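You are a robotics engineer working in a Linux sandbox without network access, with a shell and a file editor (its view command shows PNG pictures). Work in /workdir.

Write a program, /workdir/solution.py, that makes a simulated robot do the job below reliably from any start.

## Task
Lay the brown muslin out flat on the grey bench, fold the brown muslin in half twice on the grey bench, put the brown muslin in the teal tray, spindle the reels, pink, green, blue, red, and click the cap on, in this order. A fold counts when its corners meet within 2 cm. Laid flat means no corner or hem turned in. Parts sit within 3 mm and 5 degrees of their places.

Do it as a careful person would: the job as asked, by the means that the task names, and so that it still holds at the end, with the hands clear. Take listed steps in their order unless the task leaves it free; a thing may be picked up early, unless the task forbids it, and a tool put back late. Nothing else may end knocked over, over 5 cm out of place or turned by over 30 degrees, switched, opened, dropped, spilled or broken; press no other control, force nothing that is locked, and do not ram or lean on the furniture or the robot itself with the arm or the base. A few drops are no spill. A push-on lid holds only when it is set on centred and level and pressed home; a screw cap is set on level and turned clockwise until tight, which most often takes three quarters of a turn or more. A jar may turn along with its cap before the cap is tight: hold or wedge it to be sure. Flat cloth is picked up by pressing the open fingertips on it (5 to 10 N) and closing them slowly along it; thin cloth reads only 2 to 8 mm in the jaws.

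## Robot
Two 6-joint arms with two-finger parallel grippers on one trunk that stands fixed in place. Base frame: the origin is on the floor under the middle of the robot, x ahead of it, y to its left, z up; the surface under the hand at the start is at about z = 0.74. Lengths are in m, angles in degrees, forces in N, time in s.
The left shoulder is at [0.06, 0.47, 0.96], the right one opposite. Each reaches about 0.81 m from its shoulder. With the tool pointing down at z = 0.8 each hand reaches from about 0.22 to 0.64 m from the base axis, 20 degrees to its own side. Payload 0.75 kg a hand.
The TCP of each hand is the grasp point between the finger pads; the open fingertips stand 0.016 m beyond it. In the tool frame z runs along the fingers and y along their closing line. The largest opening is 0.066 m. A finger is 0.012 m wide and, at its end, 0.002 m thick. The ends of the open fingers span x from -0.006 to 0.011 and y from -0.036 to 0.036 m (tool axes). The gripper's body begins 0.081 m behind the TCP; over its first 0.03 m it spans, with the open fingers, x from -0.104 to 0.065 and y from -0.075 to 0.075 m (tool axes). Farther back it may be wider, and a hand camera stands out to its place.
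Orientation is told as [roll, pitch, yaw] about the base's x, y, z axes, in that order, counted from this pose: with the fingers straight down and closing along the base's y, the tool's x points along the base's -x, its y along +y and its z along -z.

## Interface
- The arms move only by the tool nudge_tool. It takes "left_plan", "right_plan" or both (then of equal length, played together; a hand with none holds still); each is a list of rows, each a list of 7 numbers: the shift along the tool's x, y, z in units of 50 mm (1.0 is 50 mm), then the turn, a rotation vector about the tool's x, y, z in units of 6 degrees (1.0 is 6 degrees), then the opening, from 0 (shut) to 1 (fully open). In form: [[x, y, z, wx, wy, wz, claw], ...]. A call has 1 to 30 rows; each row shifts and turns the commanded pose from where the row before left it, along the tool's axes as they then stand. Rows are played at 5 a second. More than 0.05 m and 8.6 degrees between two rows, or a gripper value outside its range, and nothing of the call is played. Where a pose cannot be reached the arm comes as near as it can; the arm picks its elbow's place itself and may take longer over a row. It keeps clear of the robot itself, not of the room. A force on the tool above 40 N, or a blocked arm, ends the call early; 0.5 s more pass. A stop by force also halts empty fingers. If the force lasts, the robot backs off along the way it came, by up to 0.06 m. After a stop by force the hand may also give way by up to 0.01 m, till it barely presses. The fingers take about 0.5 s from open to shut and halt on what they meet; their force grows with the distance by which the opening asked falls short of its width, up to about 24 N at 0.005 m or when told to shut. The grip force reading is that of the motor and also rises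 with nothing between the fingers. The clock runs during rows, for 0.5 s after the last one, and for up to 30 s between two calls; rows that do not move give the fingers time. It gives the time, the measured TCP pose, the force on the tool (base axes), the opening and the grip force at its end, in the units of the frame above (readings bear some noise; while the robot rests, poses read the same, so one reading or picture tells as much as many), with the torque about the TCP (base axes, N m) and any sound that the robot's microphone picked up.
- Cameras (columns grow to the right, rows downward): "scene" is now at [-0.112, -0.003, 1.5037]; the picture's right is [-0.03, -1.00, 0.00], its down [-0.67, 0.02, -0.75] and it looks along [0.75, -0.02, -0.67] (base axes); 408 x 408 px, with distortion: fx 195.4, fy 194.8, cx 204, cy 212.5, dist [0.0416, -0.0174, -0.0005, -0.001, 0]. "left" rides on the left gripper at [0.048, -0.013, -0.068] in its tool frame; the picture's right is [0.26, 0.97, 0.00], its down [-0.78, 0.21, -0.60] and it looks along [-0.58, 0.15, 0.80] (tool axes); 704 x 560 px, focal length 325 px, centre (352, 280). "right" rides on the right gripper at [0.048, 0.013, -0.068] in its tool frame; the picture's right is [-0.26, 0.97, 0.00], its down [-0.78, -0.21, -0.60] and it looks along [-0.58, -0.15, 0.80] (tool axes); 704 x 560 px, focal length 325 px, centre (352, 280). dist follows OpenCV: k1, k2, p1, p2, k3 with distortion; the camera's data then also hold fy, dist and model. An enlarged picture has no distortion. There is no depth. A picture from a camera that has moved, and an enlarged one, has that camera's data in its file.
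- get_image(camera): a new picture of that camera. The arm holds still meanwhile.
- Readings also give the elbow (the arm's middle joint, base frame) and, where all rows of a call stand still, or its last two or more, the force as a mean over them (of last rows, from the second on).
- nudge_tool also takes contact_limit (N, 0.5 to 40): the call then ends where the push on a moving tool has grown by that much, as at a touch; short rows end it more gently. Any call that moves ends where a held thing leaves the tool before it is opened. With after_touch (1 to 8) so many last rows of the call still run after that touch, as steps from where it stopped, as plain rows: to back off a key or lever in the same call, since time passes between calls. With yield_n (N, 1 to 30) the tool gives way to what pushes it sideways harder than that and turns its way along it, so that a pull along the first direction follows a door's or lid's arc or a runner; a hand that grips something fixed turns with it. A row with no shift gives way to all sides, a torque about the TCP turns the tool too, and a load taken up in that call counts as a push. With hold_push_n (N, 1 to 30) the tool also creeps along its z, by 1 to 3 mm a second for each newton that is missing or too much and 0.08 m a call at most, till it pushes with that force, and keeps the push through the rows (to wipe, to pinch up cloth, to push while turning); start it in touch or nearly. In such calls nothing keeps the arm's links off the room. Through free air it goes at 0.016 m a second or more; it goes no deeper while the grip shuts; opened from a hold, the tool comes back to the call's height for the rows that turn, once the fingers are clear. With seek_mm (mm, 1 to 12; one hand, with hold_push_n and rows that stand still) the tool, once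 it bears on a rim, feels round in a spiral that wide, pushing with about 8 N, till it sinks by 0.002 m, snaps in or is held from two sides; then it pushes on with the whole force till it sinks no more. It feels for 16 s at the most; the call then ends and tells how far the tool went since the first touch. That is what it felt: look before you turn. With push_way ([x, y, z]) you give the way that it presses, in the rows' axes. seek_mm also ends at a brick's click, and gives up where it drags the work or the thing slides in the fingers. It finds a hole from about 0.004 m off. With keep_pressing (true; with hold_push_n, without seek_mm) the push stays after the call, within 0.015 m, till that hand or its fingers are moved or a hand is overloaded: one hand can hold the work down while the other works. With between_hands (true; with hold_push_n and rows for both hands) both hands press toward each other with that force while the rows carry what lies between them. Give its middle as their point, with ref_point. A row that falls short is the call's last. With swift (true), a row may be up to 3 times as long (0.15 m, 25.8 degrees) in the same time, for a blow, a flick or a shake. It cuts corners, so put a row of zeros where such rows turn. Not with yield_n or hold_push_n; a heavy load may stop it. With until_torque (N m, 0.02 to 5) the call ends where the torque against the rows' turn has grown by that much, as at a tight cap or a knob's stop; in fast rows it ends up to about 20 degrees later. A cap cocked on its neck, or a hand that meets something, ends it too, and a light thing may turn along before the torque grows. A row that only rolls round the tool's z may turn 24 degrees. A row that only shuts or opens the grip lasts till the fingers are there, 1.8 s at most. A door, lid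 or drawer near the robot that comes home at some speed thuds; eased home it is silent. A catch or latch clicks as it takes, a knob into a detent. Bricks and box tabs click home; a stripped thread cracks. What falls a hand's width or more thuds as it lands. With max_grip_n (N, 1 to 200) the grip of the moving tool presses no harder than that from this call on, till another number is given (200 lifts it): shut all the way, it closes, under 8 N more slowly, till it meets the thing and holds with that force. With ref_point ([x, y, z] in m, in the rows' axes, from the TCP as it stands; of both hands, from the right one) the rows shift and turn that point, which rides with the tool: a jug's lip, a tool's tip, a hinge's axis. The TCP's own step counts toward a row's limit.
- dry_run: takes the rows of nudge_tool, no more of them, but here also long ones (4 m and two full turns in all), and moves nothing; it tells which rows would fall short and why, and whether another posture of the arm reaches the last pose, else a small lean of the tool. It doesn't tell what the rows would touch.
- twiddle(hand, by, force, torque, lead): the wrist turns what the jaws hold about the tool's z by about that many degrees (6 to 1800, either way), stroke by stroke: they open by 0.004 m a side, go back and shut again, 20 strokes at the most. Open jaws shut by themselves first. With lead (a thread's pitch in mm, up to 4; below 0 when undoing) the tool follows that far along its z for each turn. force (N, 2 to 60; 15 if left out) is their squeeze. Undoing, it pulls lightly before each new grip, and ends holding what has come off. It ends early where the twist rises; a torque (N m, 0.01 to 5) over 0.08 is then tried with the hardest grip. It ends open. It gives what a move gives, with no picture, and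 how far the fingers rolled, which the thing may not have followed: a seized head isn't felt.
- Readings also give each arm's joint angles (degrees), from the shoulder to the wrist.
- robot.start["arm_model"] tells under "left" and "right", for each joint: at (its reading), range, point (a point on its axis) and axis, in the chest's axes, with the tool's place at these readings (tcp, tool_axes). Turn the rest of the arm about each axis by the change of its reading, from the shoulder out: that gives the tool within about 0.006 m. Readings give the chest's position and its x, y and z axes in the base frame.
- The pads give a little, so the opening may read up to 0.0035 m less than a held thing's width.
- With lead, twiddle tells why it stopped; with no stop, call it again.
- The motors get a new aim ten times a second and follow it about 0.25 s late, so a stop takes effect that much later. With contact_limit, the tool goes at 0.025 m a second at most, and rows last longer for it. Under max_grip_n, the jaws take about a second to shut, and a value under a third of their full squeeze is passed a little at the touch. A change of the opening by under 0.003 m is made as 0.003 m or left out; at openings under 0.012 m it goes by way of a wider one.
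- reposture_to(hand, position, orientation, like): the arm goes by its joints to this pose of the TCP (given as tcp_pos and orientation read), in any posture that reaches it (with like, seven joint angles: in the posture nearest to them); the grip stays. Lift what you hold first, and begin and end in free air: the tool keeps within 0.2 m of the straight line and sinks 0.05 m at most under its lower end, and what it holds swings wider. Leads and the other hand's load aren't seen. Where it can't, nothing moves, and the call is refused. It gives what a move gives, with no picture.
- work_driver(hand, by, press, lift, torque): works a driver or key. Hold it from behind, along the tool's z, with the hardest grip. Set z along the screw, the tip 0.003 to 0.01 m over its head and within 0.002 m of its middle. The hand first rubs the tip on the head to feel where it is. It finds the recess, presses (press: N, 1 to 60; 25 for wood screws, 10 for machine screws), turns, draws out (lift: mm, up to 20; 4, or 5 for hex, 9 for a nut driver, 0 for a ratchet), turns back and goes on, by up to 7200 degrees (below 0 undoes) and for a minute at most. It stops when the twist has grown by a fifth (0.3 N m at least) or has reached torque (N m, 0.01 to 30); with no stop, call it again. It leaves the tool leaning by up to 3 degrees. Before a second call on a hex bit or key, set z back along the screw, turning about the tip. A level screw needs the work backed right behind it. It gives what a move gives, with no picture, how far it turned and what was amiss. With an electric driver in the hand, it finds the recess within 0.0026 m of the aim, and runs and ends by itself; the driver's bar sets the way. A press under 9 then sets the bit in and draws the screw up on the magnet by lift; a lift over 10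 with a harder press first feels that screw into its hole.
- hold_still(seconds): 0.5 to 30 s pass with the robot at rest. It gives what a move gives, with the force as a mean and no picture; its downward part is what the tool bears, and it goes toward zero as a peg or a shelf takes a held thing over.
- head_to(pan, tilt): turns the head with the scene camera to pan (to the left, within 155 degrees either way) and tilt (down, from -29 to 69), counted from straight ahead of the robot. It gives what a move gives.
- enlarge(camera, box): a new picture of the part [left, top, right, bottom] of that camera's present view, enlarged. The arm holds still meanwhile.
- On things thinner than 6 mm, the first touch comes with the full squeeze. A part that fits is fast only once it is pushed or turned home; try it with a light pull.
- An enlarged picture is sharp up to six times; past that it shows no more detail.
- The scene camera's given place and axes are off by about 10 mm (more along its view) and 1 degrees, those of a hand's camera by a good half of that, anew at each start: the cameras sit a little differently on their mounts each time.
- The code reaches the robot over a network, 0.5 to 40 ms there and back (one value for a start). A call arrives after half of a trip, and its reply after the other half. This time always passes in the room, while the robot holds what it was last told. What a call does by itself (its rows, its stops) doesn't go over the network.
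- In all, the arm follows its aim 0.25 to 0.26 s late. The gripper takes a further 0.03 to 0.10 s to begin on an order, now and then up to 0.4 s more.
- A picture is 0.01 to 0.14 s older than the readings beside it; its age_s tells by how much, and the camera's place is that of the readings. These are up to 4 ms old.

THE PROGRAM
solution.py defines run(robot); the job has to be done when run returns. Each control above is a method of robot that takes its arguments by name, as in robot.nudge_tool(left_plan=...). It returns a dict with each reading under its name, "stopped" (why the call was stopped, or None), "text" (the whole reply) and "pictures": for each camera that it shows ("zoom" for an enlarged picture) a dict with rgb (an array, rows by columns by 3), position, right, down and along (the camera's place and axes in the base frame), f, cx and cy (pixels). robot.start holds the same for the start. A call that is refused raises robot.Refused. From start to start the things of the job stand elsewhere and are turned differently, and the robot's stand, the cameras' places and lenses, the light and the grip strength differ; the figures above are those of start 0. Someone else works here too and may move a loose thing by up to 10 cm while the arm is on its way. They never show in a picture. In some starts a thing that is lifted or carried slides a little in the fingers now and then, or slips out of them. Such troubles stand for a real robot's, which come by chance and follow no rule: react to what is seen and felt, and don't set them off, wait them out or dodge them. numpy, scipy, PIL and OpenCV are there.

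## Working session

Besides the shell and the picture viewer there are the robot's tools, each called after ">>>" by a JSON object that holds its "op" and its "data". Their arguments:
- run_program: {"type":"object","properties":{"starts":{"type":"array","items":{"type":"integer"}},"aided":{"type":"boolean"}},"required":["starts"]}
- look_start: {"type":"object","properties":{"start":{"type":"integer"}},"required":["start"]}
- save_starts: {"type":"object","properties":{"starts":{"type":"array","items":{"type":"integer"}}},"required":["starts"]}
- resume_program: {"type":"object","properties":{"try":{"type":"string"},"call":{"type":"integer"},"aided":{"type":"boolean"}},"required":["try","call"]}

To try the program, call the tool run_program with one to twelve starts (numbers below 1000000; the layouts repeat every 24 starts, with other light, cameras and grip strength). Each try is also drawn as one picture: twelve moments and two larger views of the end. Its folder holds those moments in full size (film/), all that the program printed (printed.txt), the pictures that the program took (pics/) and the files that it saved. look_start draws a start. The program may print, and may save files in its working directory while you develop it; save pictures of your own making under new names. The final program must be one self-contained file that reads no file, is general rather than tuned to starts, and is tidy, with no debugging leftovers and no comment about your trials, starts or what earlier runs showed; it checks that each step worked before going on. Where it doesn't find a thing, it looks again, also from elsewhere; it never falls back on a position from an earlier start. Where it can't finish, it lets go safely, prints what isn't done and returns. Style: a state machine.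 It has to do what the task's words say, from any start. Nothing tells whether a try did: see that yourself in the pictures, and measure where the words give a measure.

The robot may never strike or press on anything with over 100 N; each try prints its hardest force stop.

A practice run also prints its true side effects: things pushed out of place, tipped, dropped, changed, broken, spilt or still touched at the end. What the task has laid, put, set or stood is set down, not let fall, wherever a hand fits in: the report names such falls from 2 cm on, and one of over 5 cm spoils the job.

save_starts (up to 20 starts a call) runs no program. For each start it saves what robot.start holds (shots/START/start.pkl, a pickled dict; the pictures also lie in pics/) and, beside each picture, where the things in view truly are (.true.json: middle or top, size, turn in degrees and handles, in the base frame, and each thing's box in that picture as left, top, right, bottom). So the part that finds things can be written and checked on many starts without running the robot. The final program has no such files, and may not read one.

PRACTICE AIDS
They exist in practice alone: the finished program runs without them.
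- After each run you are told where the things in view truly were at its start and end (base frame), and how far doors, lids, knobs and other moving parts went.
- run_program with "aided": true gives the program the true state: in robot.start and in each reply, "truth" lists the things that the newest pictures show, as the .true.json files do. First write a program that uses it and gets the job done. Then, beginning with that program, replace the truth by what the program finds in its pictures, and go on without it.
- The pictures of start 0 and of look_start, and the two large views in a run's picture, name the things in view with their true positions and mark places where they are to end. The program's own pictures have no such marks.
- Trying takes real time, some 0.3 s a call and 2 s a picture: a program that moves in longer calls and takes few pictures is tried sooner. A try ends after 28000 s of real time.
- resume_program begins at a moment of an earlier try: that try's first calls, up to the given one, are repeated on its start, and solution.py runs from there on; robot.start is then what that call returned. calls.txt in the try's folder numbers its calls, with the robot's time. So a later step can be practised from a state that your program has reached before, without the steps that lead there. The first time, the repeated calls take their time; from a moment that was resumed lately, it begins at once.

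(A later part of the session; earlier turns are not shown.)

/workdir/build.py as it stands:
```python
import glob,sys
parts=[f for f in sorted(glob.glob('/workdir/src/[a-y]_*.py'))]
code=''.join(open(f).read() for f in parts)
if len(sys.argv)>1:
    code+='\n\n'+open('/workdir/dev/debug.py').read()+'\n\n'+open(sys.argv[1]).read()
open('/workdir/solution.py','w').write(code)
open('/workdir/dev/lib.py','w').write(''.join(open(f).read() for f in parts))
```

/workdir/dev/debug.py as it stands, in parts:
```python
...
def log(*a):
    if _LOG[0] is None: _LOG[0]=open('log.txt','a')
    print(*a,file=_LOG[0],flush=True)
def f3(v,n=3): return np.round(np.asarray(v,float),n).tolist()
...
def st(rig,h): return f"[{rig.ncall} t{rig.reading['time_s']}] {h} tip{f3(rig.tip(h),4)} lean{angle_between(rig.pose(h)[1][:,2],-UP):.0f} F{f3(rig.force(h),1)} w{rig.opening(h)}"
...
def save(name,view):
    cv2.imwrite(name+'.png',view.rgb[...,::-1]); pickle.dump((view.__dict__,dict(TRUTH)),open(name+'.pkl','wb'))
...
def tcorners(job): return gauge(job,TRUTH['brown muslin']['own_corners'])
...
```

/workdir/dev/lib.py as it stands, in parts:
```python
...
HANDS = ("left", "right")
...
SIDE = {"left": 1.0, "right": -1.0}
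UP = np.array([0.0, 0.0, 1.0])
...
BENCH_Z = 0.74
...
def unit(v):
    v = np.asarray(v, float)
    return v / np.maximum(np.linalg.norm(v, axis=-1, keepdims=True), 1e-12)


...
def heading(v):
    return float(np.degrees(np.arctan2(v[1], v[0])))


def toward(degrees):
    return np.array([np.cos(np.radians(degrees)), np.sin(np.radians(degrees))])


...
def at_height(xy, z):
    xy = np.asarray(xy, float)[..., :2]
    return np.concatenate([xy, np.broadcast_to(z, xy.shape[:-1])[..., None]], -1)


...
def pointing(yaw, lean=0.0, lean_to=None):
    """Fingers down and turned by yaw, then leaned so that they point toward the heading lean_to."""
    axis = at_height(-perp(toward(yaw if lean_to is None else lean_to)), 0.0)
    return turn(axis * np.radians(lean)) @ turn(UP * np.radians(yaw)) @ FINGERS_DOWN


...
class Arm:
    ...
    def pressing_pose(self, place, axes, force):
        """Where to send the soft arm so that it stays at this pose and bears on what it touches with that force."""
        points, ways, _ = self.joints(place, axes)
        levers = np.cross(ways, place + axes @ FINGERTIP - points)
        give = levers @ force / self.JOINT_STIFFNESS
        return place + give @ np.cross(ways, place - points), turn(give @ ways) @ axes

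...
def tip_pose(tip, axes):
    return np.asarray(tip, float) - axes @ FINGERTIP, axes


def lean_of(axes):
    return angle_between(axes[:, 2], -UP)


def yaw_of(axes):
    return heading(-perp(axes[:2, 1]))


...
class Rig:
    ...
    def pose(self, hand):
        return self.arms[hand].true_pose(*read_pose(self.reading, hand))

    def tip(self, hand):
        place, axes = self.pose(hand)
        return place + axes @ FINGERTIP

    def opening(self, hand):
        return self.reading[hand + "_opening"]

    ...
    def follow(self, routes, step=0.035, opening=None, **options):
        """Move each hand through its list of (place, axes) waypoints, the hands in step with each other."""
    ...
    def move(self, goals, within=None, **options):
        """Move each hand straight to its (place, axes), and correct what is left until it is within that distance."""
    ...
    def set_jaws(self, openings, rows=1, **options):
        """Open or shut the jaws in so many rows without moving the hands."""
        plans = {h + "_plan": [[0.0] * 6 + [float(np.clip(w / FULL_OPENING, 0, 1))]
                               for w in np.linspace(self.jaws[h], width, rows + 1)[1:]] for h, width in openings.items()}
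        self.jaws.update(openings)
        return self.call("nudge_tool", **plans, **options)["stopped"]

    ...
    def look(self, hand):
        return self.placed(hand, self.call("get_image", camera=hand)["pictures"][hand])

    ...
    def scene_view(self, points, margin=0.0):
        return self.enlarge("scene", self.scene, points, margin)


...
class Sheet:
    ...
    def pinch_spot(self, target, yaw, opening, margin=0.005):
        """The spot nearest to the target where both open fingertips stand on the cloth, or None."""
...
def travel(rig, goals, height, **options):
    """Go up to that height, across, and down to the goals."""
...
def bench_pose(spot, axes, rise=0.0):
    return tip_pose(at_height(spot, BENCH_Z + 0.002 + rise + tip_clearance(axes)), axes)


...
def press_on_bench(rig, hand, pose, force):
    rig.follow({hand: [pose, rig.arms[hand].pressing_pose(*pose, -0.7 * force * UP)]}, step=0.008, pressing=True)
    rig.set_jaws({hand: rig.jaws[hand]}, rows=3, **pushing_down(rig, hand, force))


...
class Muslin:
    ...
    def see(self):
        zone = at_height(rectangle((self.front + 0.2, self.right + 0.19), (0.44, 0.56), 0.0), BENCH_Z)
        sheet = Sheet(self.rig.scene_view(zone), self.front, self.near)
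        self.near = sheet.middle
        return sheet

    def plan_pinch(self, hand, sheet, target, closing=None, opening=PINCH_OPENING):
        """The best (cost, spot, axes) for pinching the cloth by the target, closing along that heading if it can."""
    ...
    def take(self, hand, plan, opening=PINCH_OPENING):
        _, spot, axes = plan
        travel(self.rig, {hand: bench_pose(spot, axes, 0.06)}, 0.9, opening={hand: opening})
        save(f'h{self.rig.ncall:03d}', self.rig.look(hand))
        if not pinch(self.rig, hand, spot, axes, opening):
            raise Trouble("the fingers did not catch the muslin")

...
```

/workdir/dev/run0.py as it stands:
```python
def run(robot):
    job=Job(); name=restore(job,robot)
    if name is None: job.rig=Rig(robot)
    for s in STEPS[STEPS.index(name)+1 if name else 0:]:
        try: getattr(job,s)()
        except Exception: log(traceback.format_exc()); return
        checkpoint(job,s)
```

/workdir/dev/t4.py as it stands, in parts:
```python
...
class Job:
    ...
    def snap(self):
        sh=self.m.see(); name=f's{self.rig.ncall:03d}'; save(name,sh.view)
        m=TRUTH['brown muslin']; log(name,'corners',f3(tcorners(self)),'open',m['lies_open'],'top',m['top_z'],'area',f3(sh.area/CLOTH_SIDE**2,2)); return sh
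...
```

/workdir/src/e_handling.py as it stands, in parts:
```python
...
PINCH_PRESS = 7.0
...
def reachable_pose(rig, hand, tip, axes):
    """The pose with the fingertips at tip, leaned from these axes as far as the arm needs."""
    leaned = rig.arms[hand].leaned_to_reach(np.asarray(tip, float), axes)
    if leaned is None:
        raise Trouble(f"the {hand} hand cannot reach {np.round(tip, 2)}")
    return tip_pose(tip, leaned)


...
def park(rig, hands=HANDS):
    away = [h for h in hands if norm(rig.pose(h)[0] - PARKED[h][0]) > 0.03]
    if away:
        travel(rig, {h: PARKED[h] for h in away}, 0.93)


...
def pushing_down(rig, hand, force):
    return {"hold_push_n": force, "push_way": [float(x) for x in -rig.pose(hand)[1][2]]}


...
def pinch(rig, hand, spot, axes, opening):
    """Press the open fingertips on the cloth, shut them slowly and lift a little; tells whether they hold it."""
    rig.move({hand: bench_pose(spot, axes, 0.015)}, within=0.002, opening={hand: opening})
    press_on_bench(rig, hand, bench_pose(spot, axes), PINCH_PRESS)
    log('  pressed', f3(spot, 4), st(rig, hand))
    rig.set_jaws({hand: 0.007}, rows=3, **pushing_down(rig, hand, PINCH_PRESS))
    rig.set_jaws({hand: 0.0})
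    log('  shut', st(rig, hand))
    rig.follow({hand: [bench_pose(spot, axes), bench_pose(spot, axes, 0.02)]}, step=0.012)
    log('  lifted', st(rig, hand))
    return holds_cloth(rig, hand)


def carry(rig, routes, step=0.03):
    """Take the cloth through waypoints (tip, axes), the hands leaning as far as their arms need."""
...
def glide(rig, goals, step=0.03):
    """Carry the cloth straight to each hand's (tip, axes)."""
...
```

View /workdir/view/a.png

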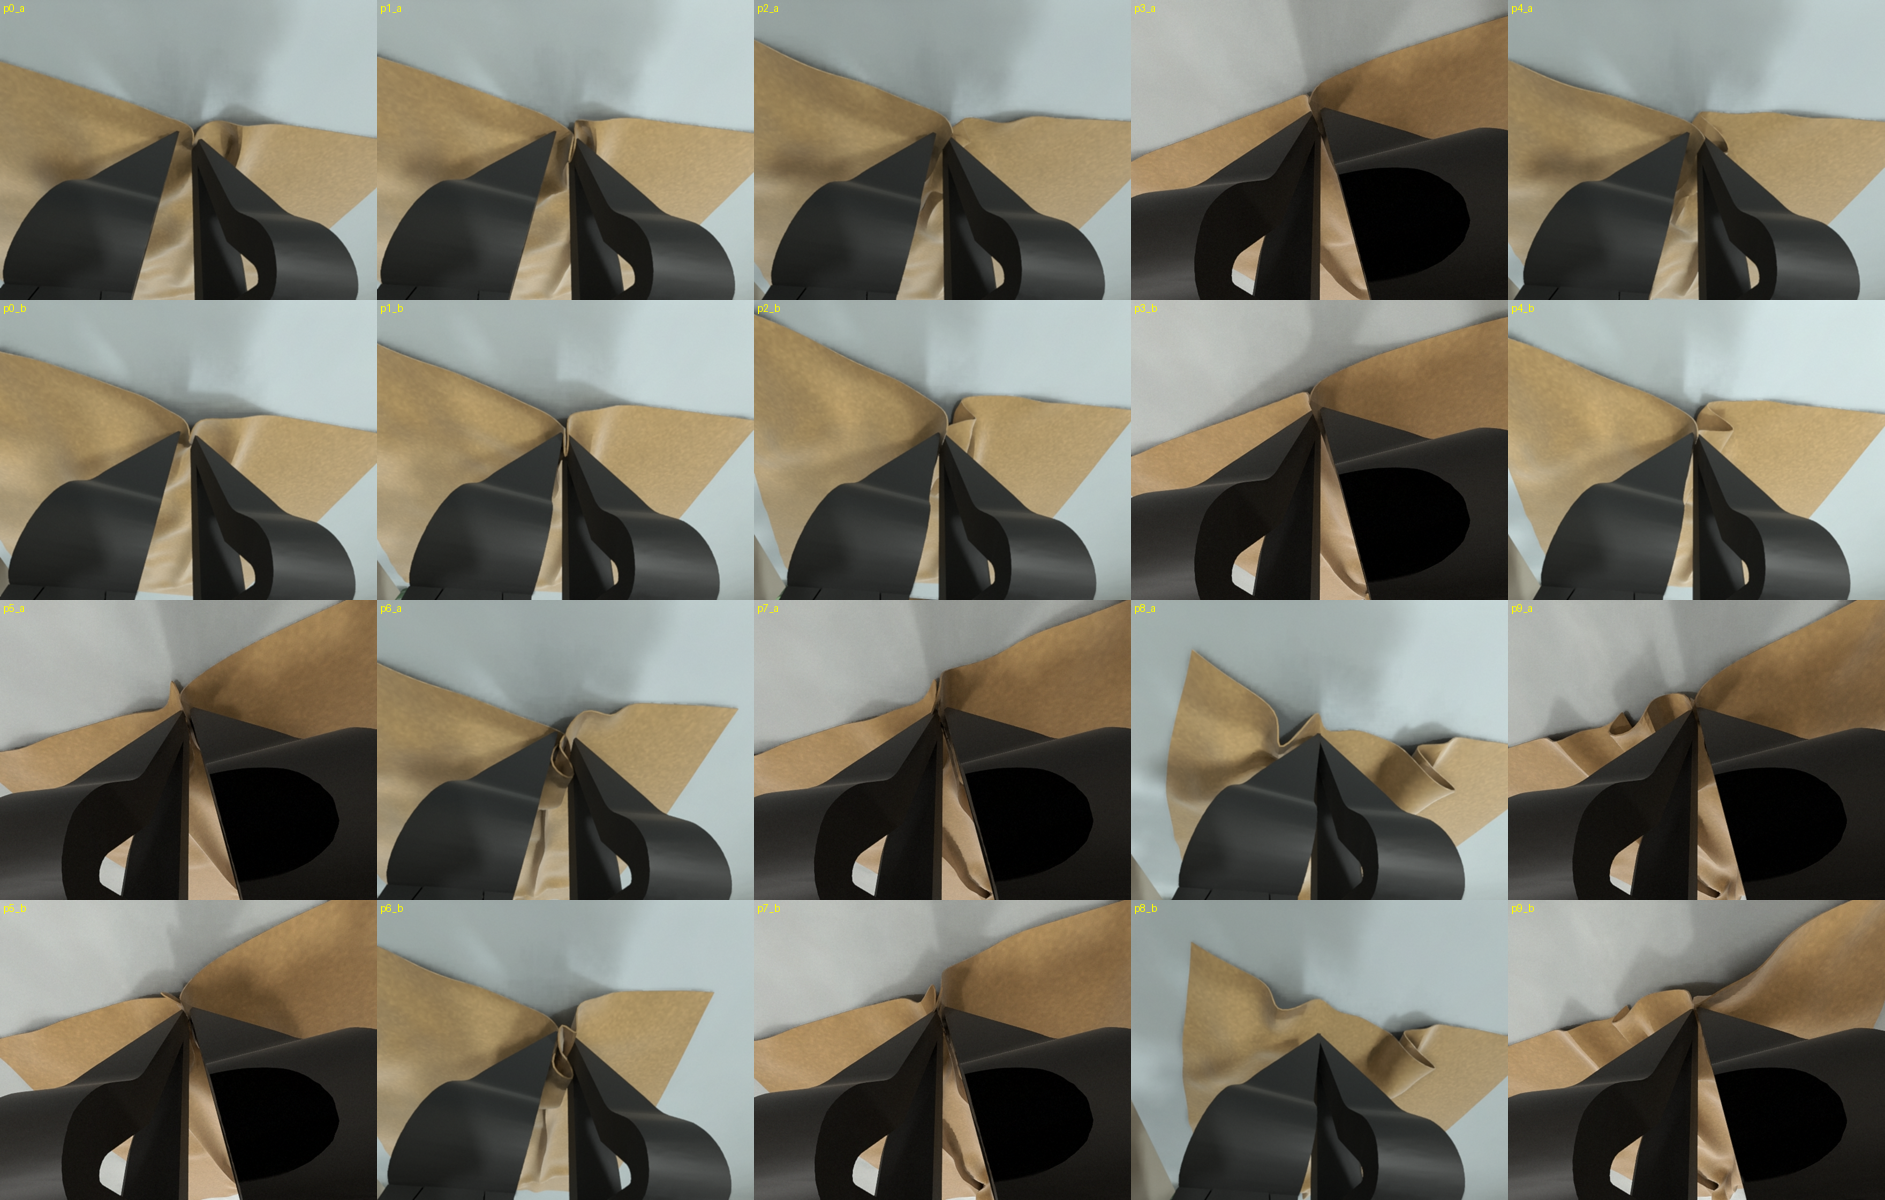

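```bash
cd /workdir && python - <<'E'
import re
s=open('src/e_handling.py').read()
s=s.replace('''    rig.set_jaws({hand: 0.007}, rows=3, **pushing_down(rig, hand, PINCH_PRESS))
    rig.set_jaws({hand: 0.0})
''','''    if rig.set_jaws({hand: 0.0}, rows=8, **pushing_down(rig, hand, PINCH_PRESS)):
        rig.set_jaws({hand: 0.0})
''')
open('src/e_handling.py','w').write(s)
E
cat > dev/t4.body <<'E'
    def shot(self,tag):
        rig=self.rig
        save(f'{tag}',rig.scene_view(np.array([[0.3,-0.15,0.95],[0.3,0.3,0.95],[0.68,0.1,0.8],[0.28,0.1,0.74]])))
        log(tag,f3(tcorners(self)),[rig.opening(h) for h in HANDS],[f3(rig.tip(h)) for h in HANDS])
    def fold(self,tag,ends,way,final,L=0.155,w=0.04):
        rig=self.rig; m=self.m; sh=m.see()
        line=unit(ends['left']-ends['right'])
        plans={h:m.plan_pinch(h,sh,ends[h]+SIDE[h]*-0.012*line,heading(way),w) for h in HANDS}
        for h in HANDS:
            log(h,'target',f3(ends[h]),'spot',f3(plans[h][1]),'yaw',round(yaw_of(plans[h][2])),'lean',round(lean_of(plans[h][2])))
        for h in ('left','right'):
            for k in range(3):
                try: m.take(h,plans[h],w); break
                except Trouble: pass
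            save(f'{tag}_h_{h}',rig.look(h))
        self.shot(tag+'_a')
        P={h:plans[h][1] for h in HANDS}; R={h:plans[h][2] for h in HANDS}
        glide(rig,{h:(at_height(P[h],BENCH_Z+0.07),R[h]) for h in HANDS},step=0.02)
        self.shot(tag+'_a2')
        glide(rig,{h:(at_height(P[h],BENCH_Z+L+0.04),R[h]) for h in HANDS},step=0.02)
        self.shot(tag+'_b')
        mid=(P['left']+P['right'])/2
        shape=((1.25,1.15),(1.12,1.0),(0.95,0.85),(0.75,0.68),(0.5,0.46),(0.3,0.27),(0.12,0.12),(0,0.06))
        routes={h:[(at_height(final+P[h]-mid-b*L*way,BENCH_Z+u*L),R[h]) for b,u in shape] for h in HANDS}
        glide(rig,{h:routes[h][0] for h in HANDS},step=0.02)
        self.shot(tag+'_c')
        carry(rig,{h:routes[h][1:] for h in HANDS},step=0.018)
        self.shot(tag+'_d')
        rig.set_jaws({h:0.025 for h in HANDS},rows=2)
        rig.follow({h:[reachable_pose(rig,h,rig.tip(h)+[0,0,0.05],R[h])] for h in HANDS},step=0.015)
        for h in HANDS: save(f'{tag}_r_{h}',rig.look(h))
        park(rig); self.snap()
    def fold1(self):
        self.snap(); C=tcorners(self)[:,:2]
        self.fold('f1',{'right':(C[0]+C[1])/2,'left':(C[2]+C[3])/2},toward(0),np.array([self.front+0.21,self.yr+0.18]))
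    def fold2(self):
        sh=self.m.see(); C=tcorners(self)[:,:2]; y=C[:,1].mean(); xs=sh.edge[np.abs(sh.edge[:,1]-y)<0.003][:,0]
        self.fold('f2',{'right':np.array([xs.min(),y]),'left':np.array([xs.max(),y])},toward(-90),np.array([self.front+0.13,self.yr+0.04]))
STEPS=['survey','first','cross','hem','hem2','end','fold1','fold2']
E
cat dev/job0.py dev/t4.body dev/run0.py > dev/t4.py && python build.py dev/t4.py
```

```text
(no output)
```

>>> {"op": "resume_program", "data": {"try": "014_start14", "call": 136, "aided": true}}

```text
start 14: the program ran to its end; ended at 335 s after 73 calls; force stops 0; side effects: ck tray was pushed out of place; picture: runs/018_start14/film.png
truly, at the start (base frame, m): brown muslin middle [0.536, 0.073, 0.763], its own corners [[0.502, 0.062, 0.741], [0.557, -0.037, 0.756], [0.5, 0.121, 0.789], [0.489, 0.205, 0.746]], 18% lying open; grey bench top [0.68, 0.035, 0.74], turned -90.0 degrees; tray top [0.434, 0.324, 0.745], turned -90.0 degrees; pink lace reel middle [0.422, -0.282, 0.76], turned -176.0 degrees; green lace reel middle [0.311, -0.159, 0.756], turned -144.0 degrees; blue lace reel middle [0.392, -0.385, 0.756], turned -86.0 degrees; red lace reel middle [0.314, -0.298, 0.758], turned -81.0 degrees; wooden end cap middle [0.47, -0.183, 0.757], turned -60.0 degrees; small project board middle [0.47, -0.27, 0.744], turned -90.0 degrees; reel spindle middle [0.56, -0.245, 0.805], turned -90.0 degrees; teal tray middle [0.434, 0.324, 0.755], turned -90.0 degrees
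truly, at the end (base frame, m): brown muslin middle [0.46, 0.024, 0.753], its own corners [[0.373, 0.093, 0.744], [0.46, 0.005, 0.741], [0.508, 0.154, 0.742], [0.316, 0.093, 0.741]], 33% lying open; grey bench top [0.68, 0.035, 0.74], turned -90.0 degrees; tray top [0.418, 0.573, 0.745], turned -89.0 degrees; pink lace reel middle [0.422, -0.282, 0.76], turned -176.0 degrees; green lace reel middle [0.311, -0.159, 0.756], turned -144.0 degrees; blue lace reel middle [0.392, -0.385, 0.756], turned -86.0 degrees; red lace reel middle [0.314, -0.298, 0.758], turned -81.0 degrees; wooden end cap middle [0.47, -0.183, 0.757], turned -60.0 degrees; teal tray middle [0.418, 0.573, 0.755], turned -89.0 degrees; small project board middle [0.47, -0.27, 0.744], turned -90.0 degrees; reel spindle middle [0.56, -0.245, 0.805], turned -90.0 degrees; yellow t-shirt middle [0.643, 0.549, 0.772], its own corners (two of the hem, then the upper outer ends) [[0.564, 0.545, 0.741], [0.636, 0.553, 0.741], [0.692, 0.451, 0.741], [0.588, 0.626, 0.741]], the middle of its top edge [0.727, 0.527, 0.745], 20% lying open
```

```bash
cd /workdir; R=runs/018_start14; cat $R/log.txt | cut -c1-260; ./m 5 330 $R/f1_h*.png $R/f1_{a2,b,d}.png $R/f1_r*.png $R/s1[5-9]*.png $R/f2_h*.png $R/f2_[bd].png $R/s2*.png
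```

```text
restore /workdir/runs/015_start14/ck_0136_end.pkl 0.0002
s137 corners [[0.302, -0.092, 0.741], [0.651, -0.092, 0.741], [0.637, 0.265, 0.741], [0.292, 0.254, 0.752]] open 0.96 top 0.752 area 0.99
left target [0.464, 0.26] spot [0.467, 0.246] yaw -89 lean 0
right target [0.476, -0.092] spot [0.476, -0.08] yaw 88 lean 0
  pressed [0.4669, 0.2455] [147 t233.9] left tip[0.4655, 0.2462, 0.744] lean0 F[-3.7, 1.9, 10.7] w0.0398
  shut [148 t246.1] left tip[0.4666, 0.2456, 0.744] lean0 F[-0.6, 1.1, 7.7] w0.002
  lifted [149 t247.4] left tip[0.4639, 0.2472, 0.7548] lean1 F[3.2, -1.7, -2.3] w0.0019
  pressed [0.4757, -0.0799] [155 t255.8] right tip[0.4759, -0.0807, 0.7426] lean0 F[-0.3, -1.0, 10.0] w0.0394
  shut [156 t260.3] right tip[0.4754, -0.0813, 0.7427] lean1 F[-0.4, -0.2, 9.3] w0.0016
  lifted [157 t261.6] right tip[0.4708, -0.0859, 0.745] lean2 F[0.7, 0.4, -2.4] w0.0016
f1_a [[0.319, -0.097, 0.741], [0.636, -0.078, 0.741], [0.598, 0.277, 0.741], [0.294, 0.255, 0.749]] [0.0019, 0.0016] [[0.464, 0.248, 0.757], [0.471, -0.086, 0.745]]
f1_a2 [[0.345, -0.103, 0.741], [0.618, -0.08, 0.745], [0.59, 0.275, 0.741], [0.307, 0.248, 0.749]] [0.0019, 0.0016] [[0.463, 0.247, 0.807], [0.477, -0.081, 0.81]]
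f1_b [[0.494, -0.098, 0.776], [0.503, -0.079, 0.772], [0.475, 0.273, 0.787], [0.467, 0.25, 0.755]] [0.0019, 0.0016] [[0.467, 0.246, 0.935], [0.475, -0.081, 0.935]]
f1_c [[0.308, -0.099, 0.766], [0.311, -0.08, 0.761], [0.284, 0.271, 0.778], [0.271, 0.248, 0.748]] [0.0019, 0.0016] [[0.297, 0.242, 0.925], [0.302, -0.081, 0.926]]
f1_d [[0.343, -0.106, 0.741], [0.346, -0.09, 0.741], [0.339, 0.267, 0.742], [0.308, 0.248, 0.741]] [0.002, 0.0016] [[0.485, 0.243, 0.752], [0.497, -0.079, 0.757]]
s173 corners [[0.343, -0.106, 0.741], [0.346, -0.09, 0.741], [0.338, 0.266, 0.742], [0.308, 0.247, 0.742]] open 0.52 top 0.764 area 0.54
== checkpoint 173 fold1 279.4
left target [0.5, 0.079] spot [0.488, 0.079] yaw 3 lean 0
right target [0.314, 0.079] spot [0.326, 0.079] yaw 4 lean 15
  pressed [0.4881, 0.0791] [183 t289.9] left tip[0.4893, 0.0783, 0.7434] lean1 F[-1.9, 0.2, 7.6] w0.0398
  shut [184 t293.4] left tip[0.4894, 0.0795, 0.7432] lean1 F[3.5, -3.0, 8.1] w0.0077
  lifted [185 t295.2] left tip[0.486, 0.0813, 0.7529] lean1 F[6.5, -5.9, -3.1] w0.0018
  pressed [0.3256, 0.0791] [191 t303.4] right tip[0.3262, 0.0782, 0.7442] lean15 F[2.5, 1.1, 9.9] w0.0395
  shut [192 t311.8] right tip[0.3229, 0.0771, 0.7443] lean14 F[-1.1, -2.4, 6.8] w0.0015
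  lifted [193 t313.1] right tip[0.322, 0.0727, 0.7484] lean14 F[1.9, 4.7, -2.3] w0.0014
f2_a [[0.373, -0.093, 0.741], [0.373, -0.085, 0.741], [0.346, 0.262, 0.742], [0.298, 0.218, 0.741]] [0.0018, 0.0014] [[0.486, 0.082, 0.757], [0.322, 0.073, 0.748]]
f2_a2 [[0.372, -0.07, 0.741], [0.372, -0.062, 0.741], [0.351, 0.245, 0.742], [0.302, 0.197, 0.741]] [0.0018, 0.0014] [[0.486, 0.082, 0.806], [0.326, 0.078, 0.808]]
f2_b [[0.373, 0.056, 0.761], [0.444, 0.032, 0.741], [0.509, 0.154, 0.742], [0.311, 0.077, 0.788]] [0.0018, 0.0014] [[0.487, 0.079, 0.936], [0.326, 0.077, 0.936]]
f2_c [[0.359, 0.126, 0.762], [0.463, 0.035, 0.741], [0.509, 0.162, 0.742], [0.299, 0.152, 0.805]] [0.0018, 0.0015] [[0.495, 0.132, 0.923], [0.332, 0.135, 0.94]]
f2_d [[0.375, 0.094, 0.744], [0.461, 0.006, 0.741], [0.51, 0.154, 0.743], [0.316, 0.093, 0.741]] [0.0018, 0.0014] [[0.496, -0.057, 0.762], [0.33, -0.055, 0.744]]
s209 corners [[0.374, 0.094, 0.744], [0.461, 0.006, 0.741], [0.509, 0.155, 0.742], [0.317, 0.094, 0.741]] open 0.33 top 0.781 area 0.35
== checkpoint 209 fold2 335.0
```

View /workdir/view/a.png

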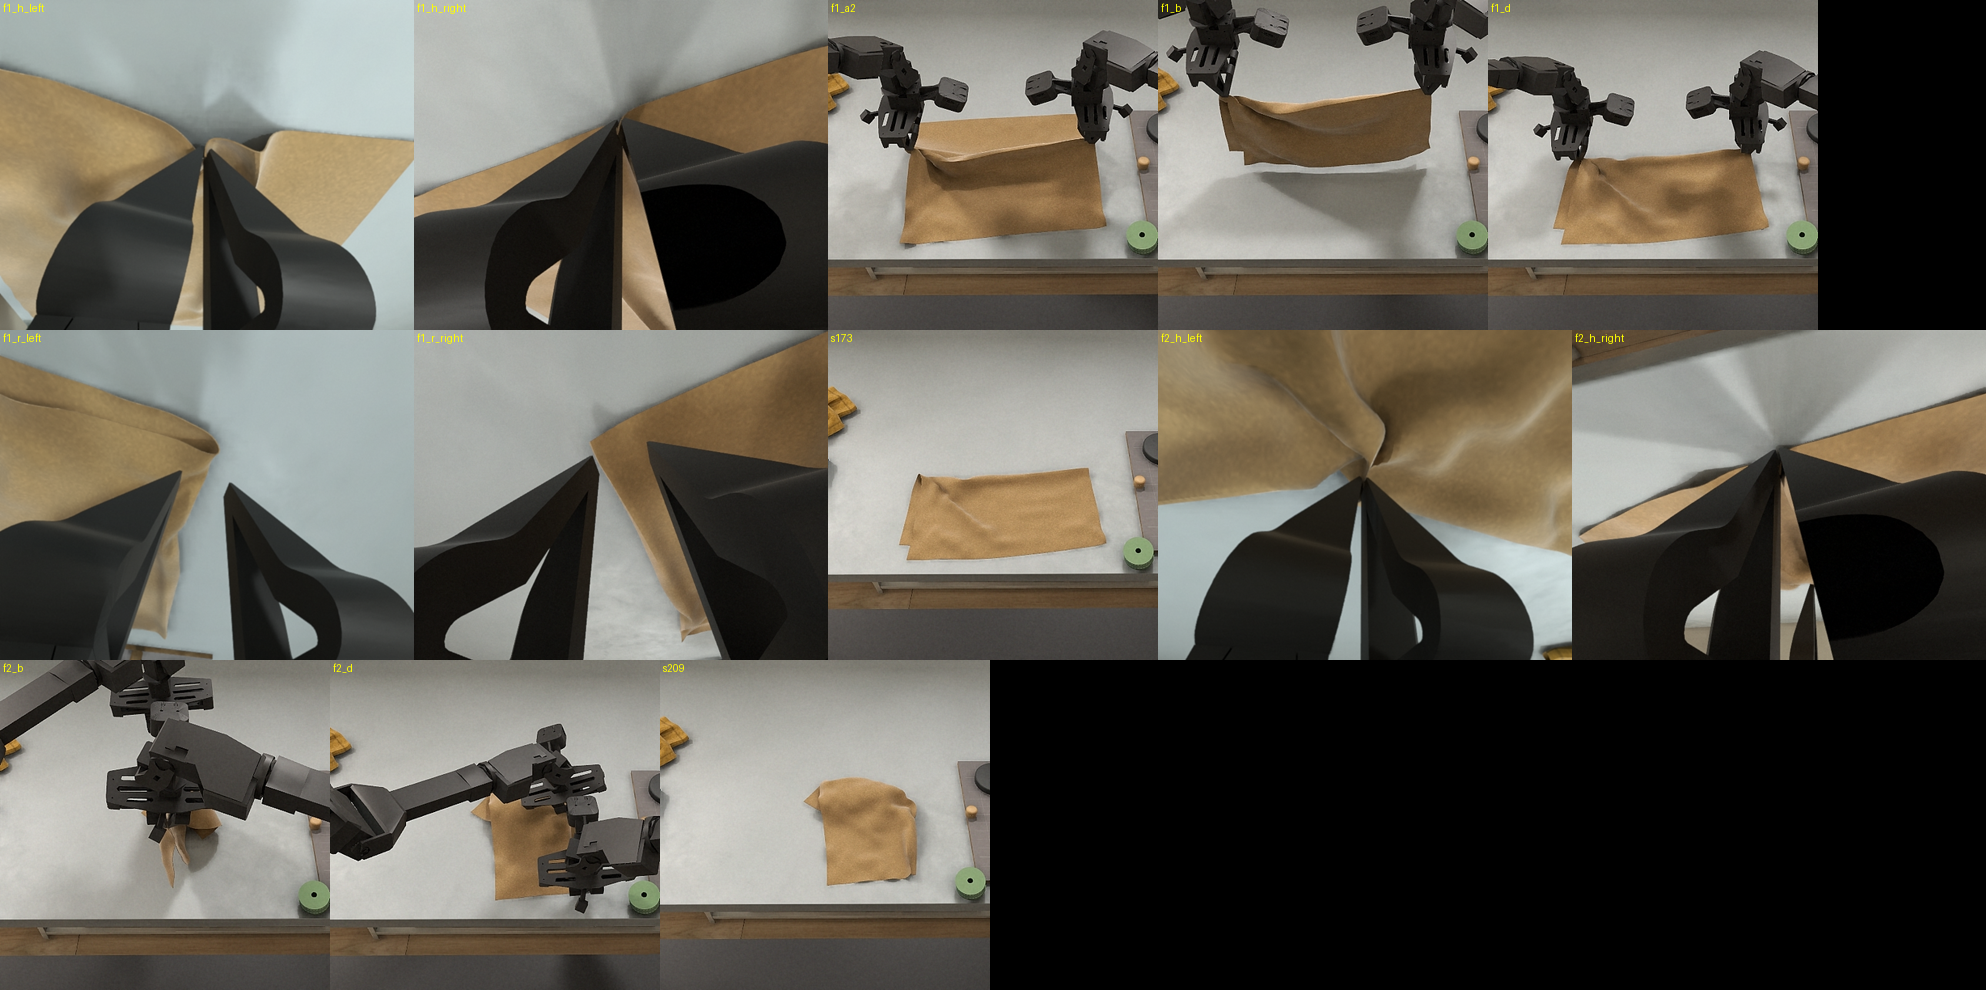

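```bash
cd /workdir && cat > dev/t5.body <<'E'
    def tests(self):
        rig=self.rig
        for k,(h,w,steps) in enumerate([('left',0.04,(0.034,0.027,0.02,0.013,0.0)),('right',0.04,(0.034,0.027,0.02,0.013,0.0))]):
            sh=self.m.see(); C=tcorners(self); tgt=((C[0]+C[1])/2 if h=='right' else (C[2]+C[3])/2)[:2]-[0,SIDE[h]*0.012]
            R=pointing(-SIDE[h]*88); spot=sh.pinch_spot(tgt,yaw_of(R),w,0.006); P=bench_pose(spot,R)
            travel(rig,{h:bench_pose(spot,R,0.03)},0.8,opening={h:w})
            rig.move({h:bench_pose(spot,R,0.015)},within=0.002)
            press_on_bench(rig,h,P,7.0)
            def say(j):
                save(f'p{k}_{j}',rig.look(h)); log('  ',st(rig,h),'grip',rig.reading[h+'_grip_force'],'T',rig.reading[h+'_torque'],'tilt',f3(np.degrees(rig.pose(h)[1][2,:2]),2),f3((tcorners(self)-C)[:,:2]*1000,0))
            say(0)
            for j,x in enumerate(steps):
                rig.set_jaws({h:x},**pushing_down(rig,h,7.0)); log(rig.reading['text'][:300].replace('\n',' ') if j==4 else ''); say(j+1)
            rig.follow({h:[P,bench_pose(spot,R,0.03)]},step=0.012); say(6)
STEPS=['survey','first','cross','hem','hem2','end','tests']
E
cat dev/job0.py dev/t5.body dev/run0.py > dev/t5.py && python build.py dev/t5.py
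```

```text
(no output)
```

>>> {"op": "resume_program", "data": {"try": "014_start14", "call": 136, "aided": true}}

```text
start 14: the program ran to its end; ended at 265 s after 40 calls; force stops 0; side effects: ck tray was pushed out of place; ck muslin is still touched; picture: runs/019_start14/film.png
truly, at the start (base frame, m): brown muslin middle [0.536, 0.073, 0.763], its own corners [[0.502, 0.062, 0.741], [0.557, -0.037, 0.756], [0.5, 0.121, 0.789], [0.489, 0.205, 0.746]], 18% lying open; grey bench top [0.68, 0.035, 0.74], turned -90.0 degrees; tray top [0.434, 0.324, 0.745], turned -90.0 degrees; pink lace reel middle [0.422, -0.282, 0.76], turned -176.0 degrees; green lace reel middle [0.311, -0.159, 0.756], turned -144.0 degrees; blue lace reel middle [0.392, -0.385, 0.756], turned -86.0 degrees; red lace reel middle [0.314, -0.298, 0.758], turned -81.0 degrees; wooden end cap middle [0.47, -0.183, 0.757], turned -60.0 degrees; small project board middle [0.47, -0.27, 0.744], turned -90.0 degrees; reel spindle middle [0.56, -0.245, 0.805], turned -90.0 degrees; teal tray middle [0.434, 0.324, 0.755], turned -90.0 degrees
truly, at the end (base frame, m): brown muslin middle [0.462, 0.086, 0.744], its own corners [[0.316, -0.099, 0.741], [0.635, -0.08, 0.741], [0.604, 0.276, 0.741], [0.293, 0.253, 0.749]], 89% lying open; grey bench top [0.68, 0.035, 0.74], turned -90.0 degrees; tray top [0.418, 0.573, 0.745], turned -89.0 degrees; pink lace reel middle [0.422, -0.282, 0.76], turned -176.0 degrees; green lace reel middle [0.311, -0.159, 0.756], turned -144.0 degrees; blue lace reel middle [0.392, -0.385, 0.756], turned -86.0 degrees; red lace reel middle [0.314, -0.298, 0.758], turned -81.0 degrees; wooden end cap middle [0.47, -0.183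, 0.757], turned -60.0 degrees; reel spindle middle [0.56, -0.245, 0.805], turned -90.0 degrees; small project board middle [0.47, -0.27, 0.744], turned -90.0 degrees; teal tray middle [0.418, 0.573, 0.755], turned -89.0 degrees; yellow t-shirt middle [0.643, 0.549, 0.772], its own corners (two of the hem, then the upper outer ends) [[0.564, 0.545, 0.741], [0.636, 0.553, 0.741], [0.692, 0.451, 0.741], [0.588, 0.626, 0.741]], the middle of its top edge [0.727, 0.527, 0.745], 20% lying open
```

```bash
cd /workdir; R=runs/019_start14; grep -v '^$' $R/log.txt | cut -c1-330; python - <<'E'
import cv2,numpy as np
R='runs/019_start14'
rows=[np.hstack([cv2.imread(f'{R}/p{k}_{j}.png')[130:400,220:500] for j in range(7)]) for k in (0,1)]
cv2.imwrite('view/a.png',np.vstack(rows))
E
```

```text
restore /workdir/runs/015_start14/ck_0136_end.pkl 0.0002
   [143 t230.9] left tip[0.466, 0.242, 0.744] lean0 F[3.4, -2.4, 8.2] w0.0399 grip 0.1 T [0.01, 0.03, 0.01] tilt [-0.32, 0.22] [[0.0, 0.0], [0.0, 0.0], [0.0, 0.0], [0.0, 0.0]]
   [145 t232.3] left tip[0.4651, 0.2426, 0.744] lean0 F[0.9, -1.7, 8.3] w0.034 grip 0.1 T [0.08, -0.07, -0.07] tilt [-0.23, -0.08] [[0.0, 0.0], [-0.0, 2.0], [-5.0, 2.0], [0.0, 0.0]]
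   [147 t233.8] left tip[0.4652, 0.2434, 0.7439] lean0 F[-0.5, 0.0, 8.7] w0.0266 grip 0.0 T [0.02, -0.12, -0.05] tilt [-0.12, -0.09] [[-1.0, -0.0], [-0.0, 6.0], [-10.0, 4.0], [2.0, 5.0]]
   [149 t234.8] left tip[0.4653, 0.2436, 0.7439] lean0 F[-0.2, 0.2, 8.1] w0.0199 grip 0.1 T [0.03, -0.12, -0.02] tilt [-0.13, -0.09] [[-1.0, -0.0], [-0.0, 7.0], [-12.0, 6.0], [3.0, 6.0]]
   [151 t235.7] left tip[0.4653, 0.2438, 0.7439] lean0 F[0.0, -0.6, 8.1] w0.0133 grip 0.1 T [0.04, -0.02, -0.03] tilt [-0.13, -0.09] [[-1.0, 1.0], [-0.0, 9.0], [-16.0, 8.0], [5.0, 8.0]]
time_s: 241.3 left_tcp_pos: [0.4655, 0.241, 0.7585] left_orientation: [-1.4, -2.1, -85.0] left_contact_force: [0.0, -0.5, 8.7] left_torque: [0.07, 0.02, 0.01] left_opening: 0.0039 left_grip_force: 3.9 left_joint angles: [28.4, 39.7, 0.0, 90.7, 3.3, 49.7, -58.9] left_elbow: [0.269, 0.3571, 1.1529] ri
   [153 t241.3] left tip[0.465, 0.2438, 0.7439] lean0 F[0.0, -0.5, 8.7] w0.0039 grip 3.9 T [0.07, 0.02, 0.01] tilt [-0.13, -0.09] [[-1.0, 3.0], [1.0, 16.0], [-27.0, 14.0], [8.0, 10.0]]
   [155 t242.9] left tip[0.4616, 0.2458, 0.7647] lean1 F[2.0, -1.7, -2.4] w0.0015 grip 28.8 T [-0.07, -0.05, 0.0] tilt [0.53, -0.97] [[-0.0, 3.0], [2.0, 20.0], [-32.0, 17.0], [5.0, 9.0]]
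   [164 t252.8] right tip[0.477, -0.0676, 0.7426] lean0 F[-0.5, -0.9, 8.2] w0.0395 grip 0.1 T [-0.03, -0.03, -0.03] tilt [-0.2, -0.04] [[0.0, 0.0], [-0.0, 1.0], [-0.0, 1.0], [0.0, 0.0]]
   [166 t254.0] right tip[0.4769, -0.0675, 0.7426] lean0 F[-1.1, -1.2, 9.1] w0.0335 grip 0.0 T [-0.08, 0.0, -0.02] tilt [-0.2, -0.04] [[3.0, -2.0], [-3.0, -0.0], [0.0, 0.0], [0.0, 0.0]]
   [168 t255.4] right tip[0.4769, -0.0674, 0.7426] lean0 F[-0.5, -1.0, 8.1] w0.0267 grip 0.1 T [-0.02, -0.06, 0.0] tilt [-0.1, -0.04] [[6.0, -3.0], [-7.0, -2.0], [0.0, -1.0], [-1.0, -1.0]]
   [170 t256.9] right tip[0.4767, -0.0673, 0.7426] lean0 F[-0.8, -0.9, 8.4] w0.0197 grip 0.1 T [-0.02, -0.05, 0.0] tilt [-0.1, -0.03] [[12.0, -5.0], [-11.0, -4.0], [0.0, -2.0], [-2.0, -3.0]]
   [172 t257.9] right tip[0.4766, -0.0672, 0.7426] lean0 F[-0.8, -1.9, 8.2] w0.0125 grip 0.1 T [0.0, -0.02, 0.01] tilt [-0.1, -0.03] [[15.0, -7.0], [-14.0, -5.0], [0.0, -4.0], [-3.0, -5.0]]
time_s: 263.5 left_tcp_pos: [0.4633, 0.2424, 0.7829] left_orientation: [-2.0, -1.6, -85.3] left_contact_force: [0.9, 0.7, -0.9] left_torque: [-0.06, -0.04, 0.02] left_opening: 0.0015 left_grip_force: 28.9 left_joint angles: [28.4, 36.8, 0.0, 90.6, 3.0, 53.5, -58.8] left_elbow: [0.2599, 0.362, 1.165]
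   [174 t263.5] right tip[0.4762, -0.0671, 0.7427] lean0 F[-3.1, -1.9, 8.8] w0.0046 grip 4.5 T [-0.01, -0.07, 0.0] tilt [-0.01, 0.07] [[17.0, -9.0], [-15.0, -6.0], [0.0, -4.0], [-3.0, -7.0]]
   [176 t265.0] right tip[0.4723, -0.0706, 0.755] lean2 F[0.2, 1.1, -2.5] w0.0018 grip 29.4 T [0.04, -0.07, 0.01] tilt [1.25, 1.32] [[16.0, -9.0], [-16.0, -7.0], [0.0, -5.0], [-3.0, -9.0]]
== checkpoint 176 tests 265.0
```

View /workdir/view/a.png

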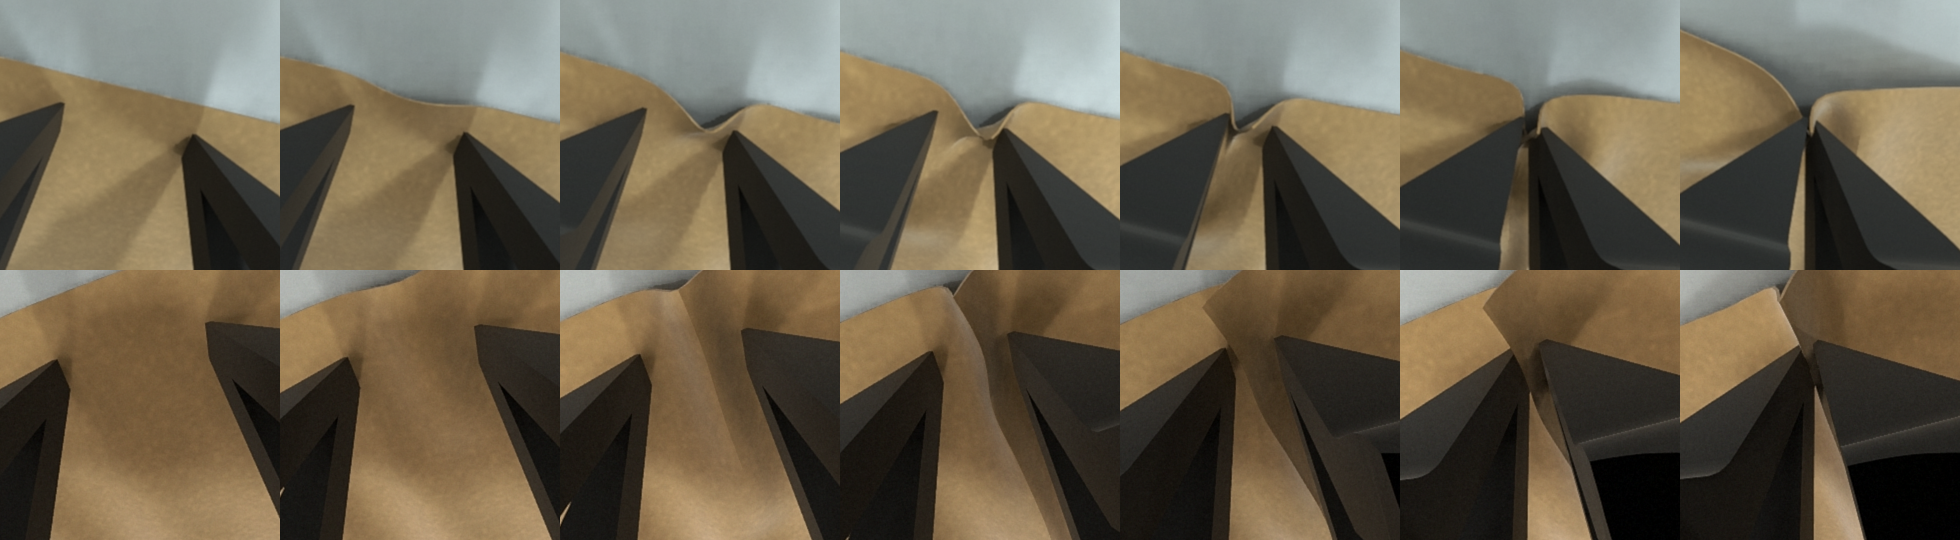

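```bash
cd /workdir && cat > dev/t5.body <<'E'
    def tests(self):
        rig=self.rig
        V=[('right',0.04,7,(0.372,-0.03),0),('left',0.04,12,(0.365,0.19),0),('left',0.055,7,(0.42,0.08),-45),('right',0.03,10,(0.44,-0.06),45)]
        for k,(h,w,F,spot,yaw) in enumerate(V):
            R=pointing(yaw); spot=np.array(spot); P=bench_pose(spot,R)
            travel(rig,{h:bench_pose(spot,R,0.03)},0.85,opening={h:w})
            rig.move({h:bench_pose(spot,R,0.015)},within=0.002)
            C=tcorners(self)
            press_on_bench(rig,h,P,F)
            def say(j):
                save(f'p{k}_{j}',rig.look(h)); log('  ',st(rig,h),'grip',rig.reading[h+'_grip_force'],f3((tcorners(self)-C)*1000,0))
            say(0)
            rig.set_jaws({h:0.014},rows=3,**pushing_down(rig,h,F)); say(1)
            rig.set_jaws({h:0.0},**pushing_down(rig,h,F)); say(2)
            rig.follow({h:[P,bench_pose(spot,R,0.06)]},step=0.012); say(3)
            save(f'p{k}_4',rig.scene_view(at_height(spot,0.77),0.13))
            rig.follow({h:[P,rig.arms[h].pressing_pose(*P,-2*UP)]},step=0.01,pressing=True)
            rig.set_jaws({h:w+0.004},rows=2)
            rig.follow({h:[P,bench_pose(spot,R,0.03)]},step=0.012)
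            rig.move({h:tip_pose([0.4,SIDE[h]*0.27,0.92],pointing(0))})
        self.snap()
STEPS=['survey','first','cross','hem','hem2','end','fold1','tests']
E
cat dev/job0.py dev/t5.body dev/run0.py > dev/t5.py && python build.py dev/t5.py
```

```text
(no output)
```

>>> {"op": "resume_program", "data": {"try": "018_start14", "call": 173, "aided": true}}

```text
start 14: the program ran to its end; ended at 365 s after 65 calls; force stops 0; side effects: ck tray was pushed out of place; picture: runs/020_start14/film.png
truly, at the start (base frame, m): brown muslin middle [0.536, 0.073, 0.763], its own corners [[0.502, 0.062, 0.741], [0.557, -0.037, 0.756], [0.5, 0.121, 0.789], [0.489, 0.205, 0.746]], 18% lying open; grey bench top [0.68, 0.035, 0.74], turned -90.0 degrees; tray top [0.434, 0.324, 0.745], turned -90.0 degrees; pink lace reel middle [0.422, -0.282, 0.76], turned -176.0 degrees; green lace reel middle [0.311, -0.159, 0.756], turned -144.0 degrees; blue lace reel middle [0.392, -0.385, 0.756], turned -86.0 degrees; red lace reel middle [0.314, -0.298, 0.758], turned -81.0 degrees; wooden end cap middle [0.47, -0.183, 0.757], turned -60.0 degrees; small project board middle [0.47, -0.27, 0.744], turned -90.0 degrees; reel spindle middle [0.56, -0.245, 0.805], turned -90.0 degrees; teal tray middle [0.434, 0.324, 0.755], turned -90.0 degrees
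truly, at the end (base frame, m): brown muslin middle [0.408, 0.062, 0.746], its own corners [[0.344, -0.107, 0.741], [0.329, -0.079, 0.741], [0.326, 0.229, 0.742], [0.314, 0.193, 0.741]], 44% lying open; grey bench top [0.68, 0.035, 0.74], turned -90.0 degrees; tray top [0.418, 0.573, 0.745], turned -89.0 degrees; pink lace reel middle [0.422, -0.282, 0.76], turned -176.0 degrees; green lace reel middle [0.311, -0.159, 0.756], turned -144.0 degrees; blue lace reel middle [0.392, -0.385, 0.756], turned -86.0 degrees; red lace reel middle [0.314, -0.298, 0.758], turned -81.0 degrees; wooden end cap middle [0.47, -0.183, 0.757], turned -60.0 degrees; small project board middle [0.47, -0.27, 0.744], turned -90.0 degrees; reel spindle middle [0.56, -0.245, 0.805], turned -90.0 degrees; teal tray middle [0.418, 0.573, 0.755], turned -89.0 degrees; yellow t-shirt middle [0.643, 0.549, 0.772], its own corners (two of the hem, then the upper outer ends) [[0.564, 0.545, 0.741], [0.636, 0.553, 0.741], [0.692, 0.451, 0.741], [0.588, 0.626, 0.741]], the middle of its top edge [0.727, 0.527, 0.745], 20% lying open
```

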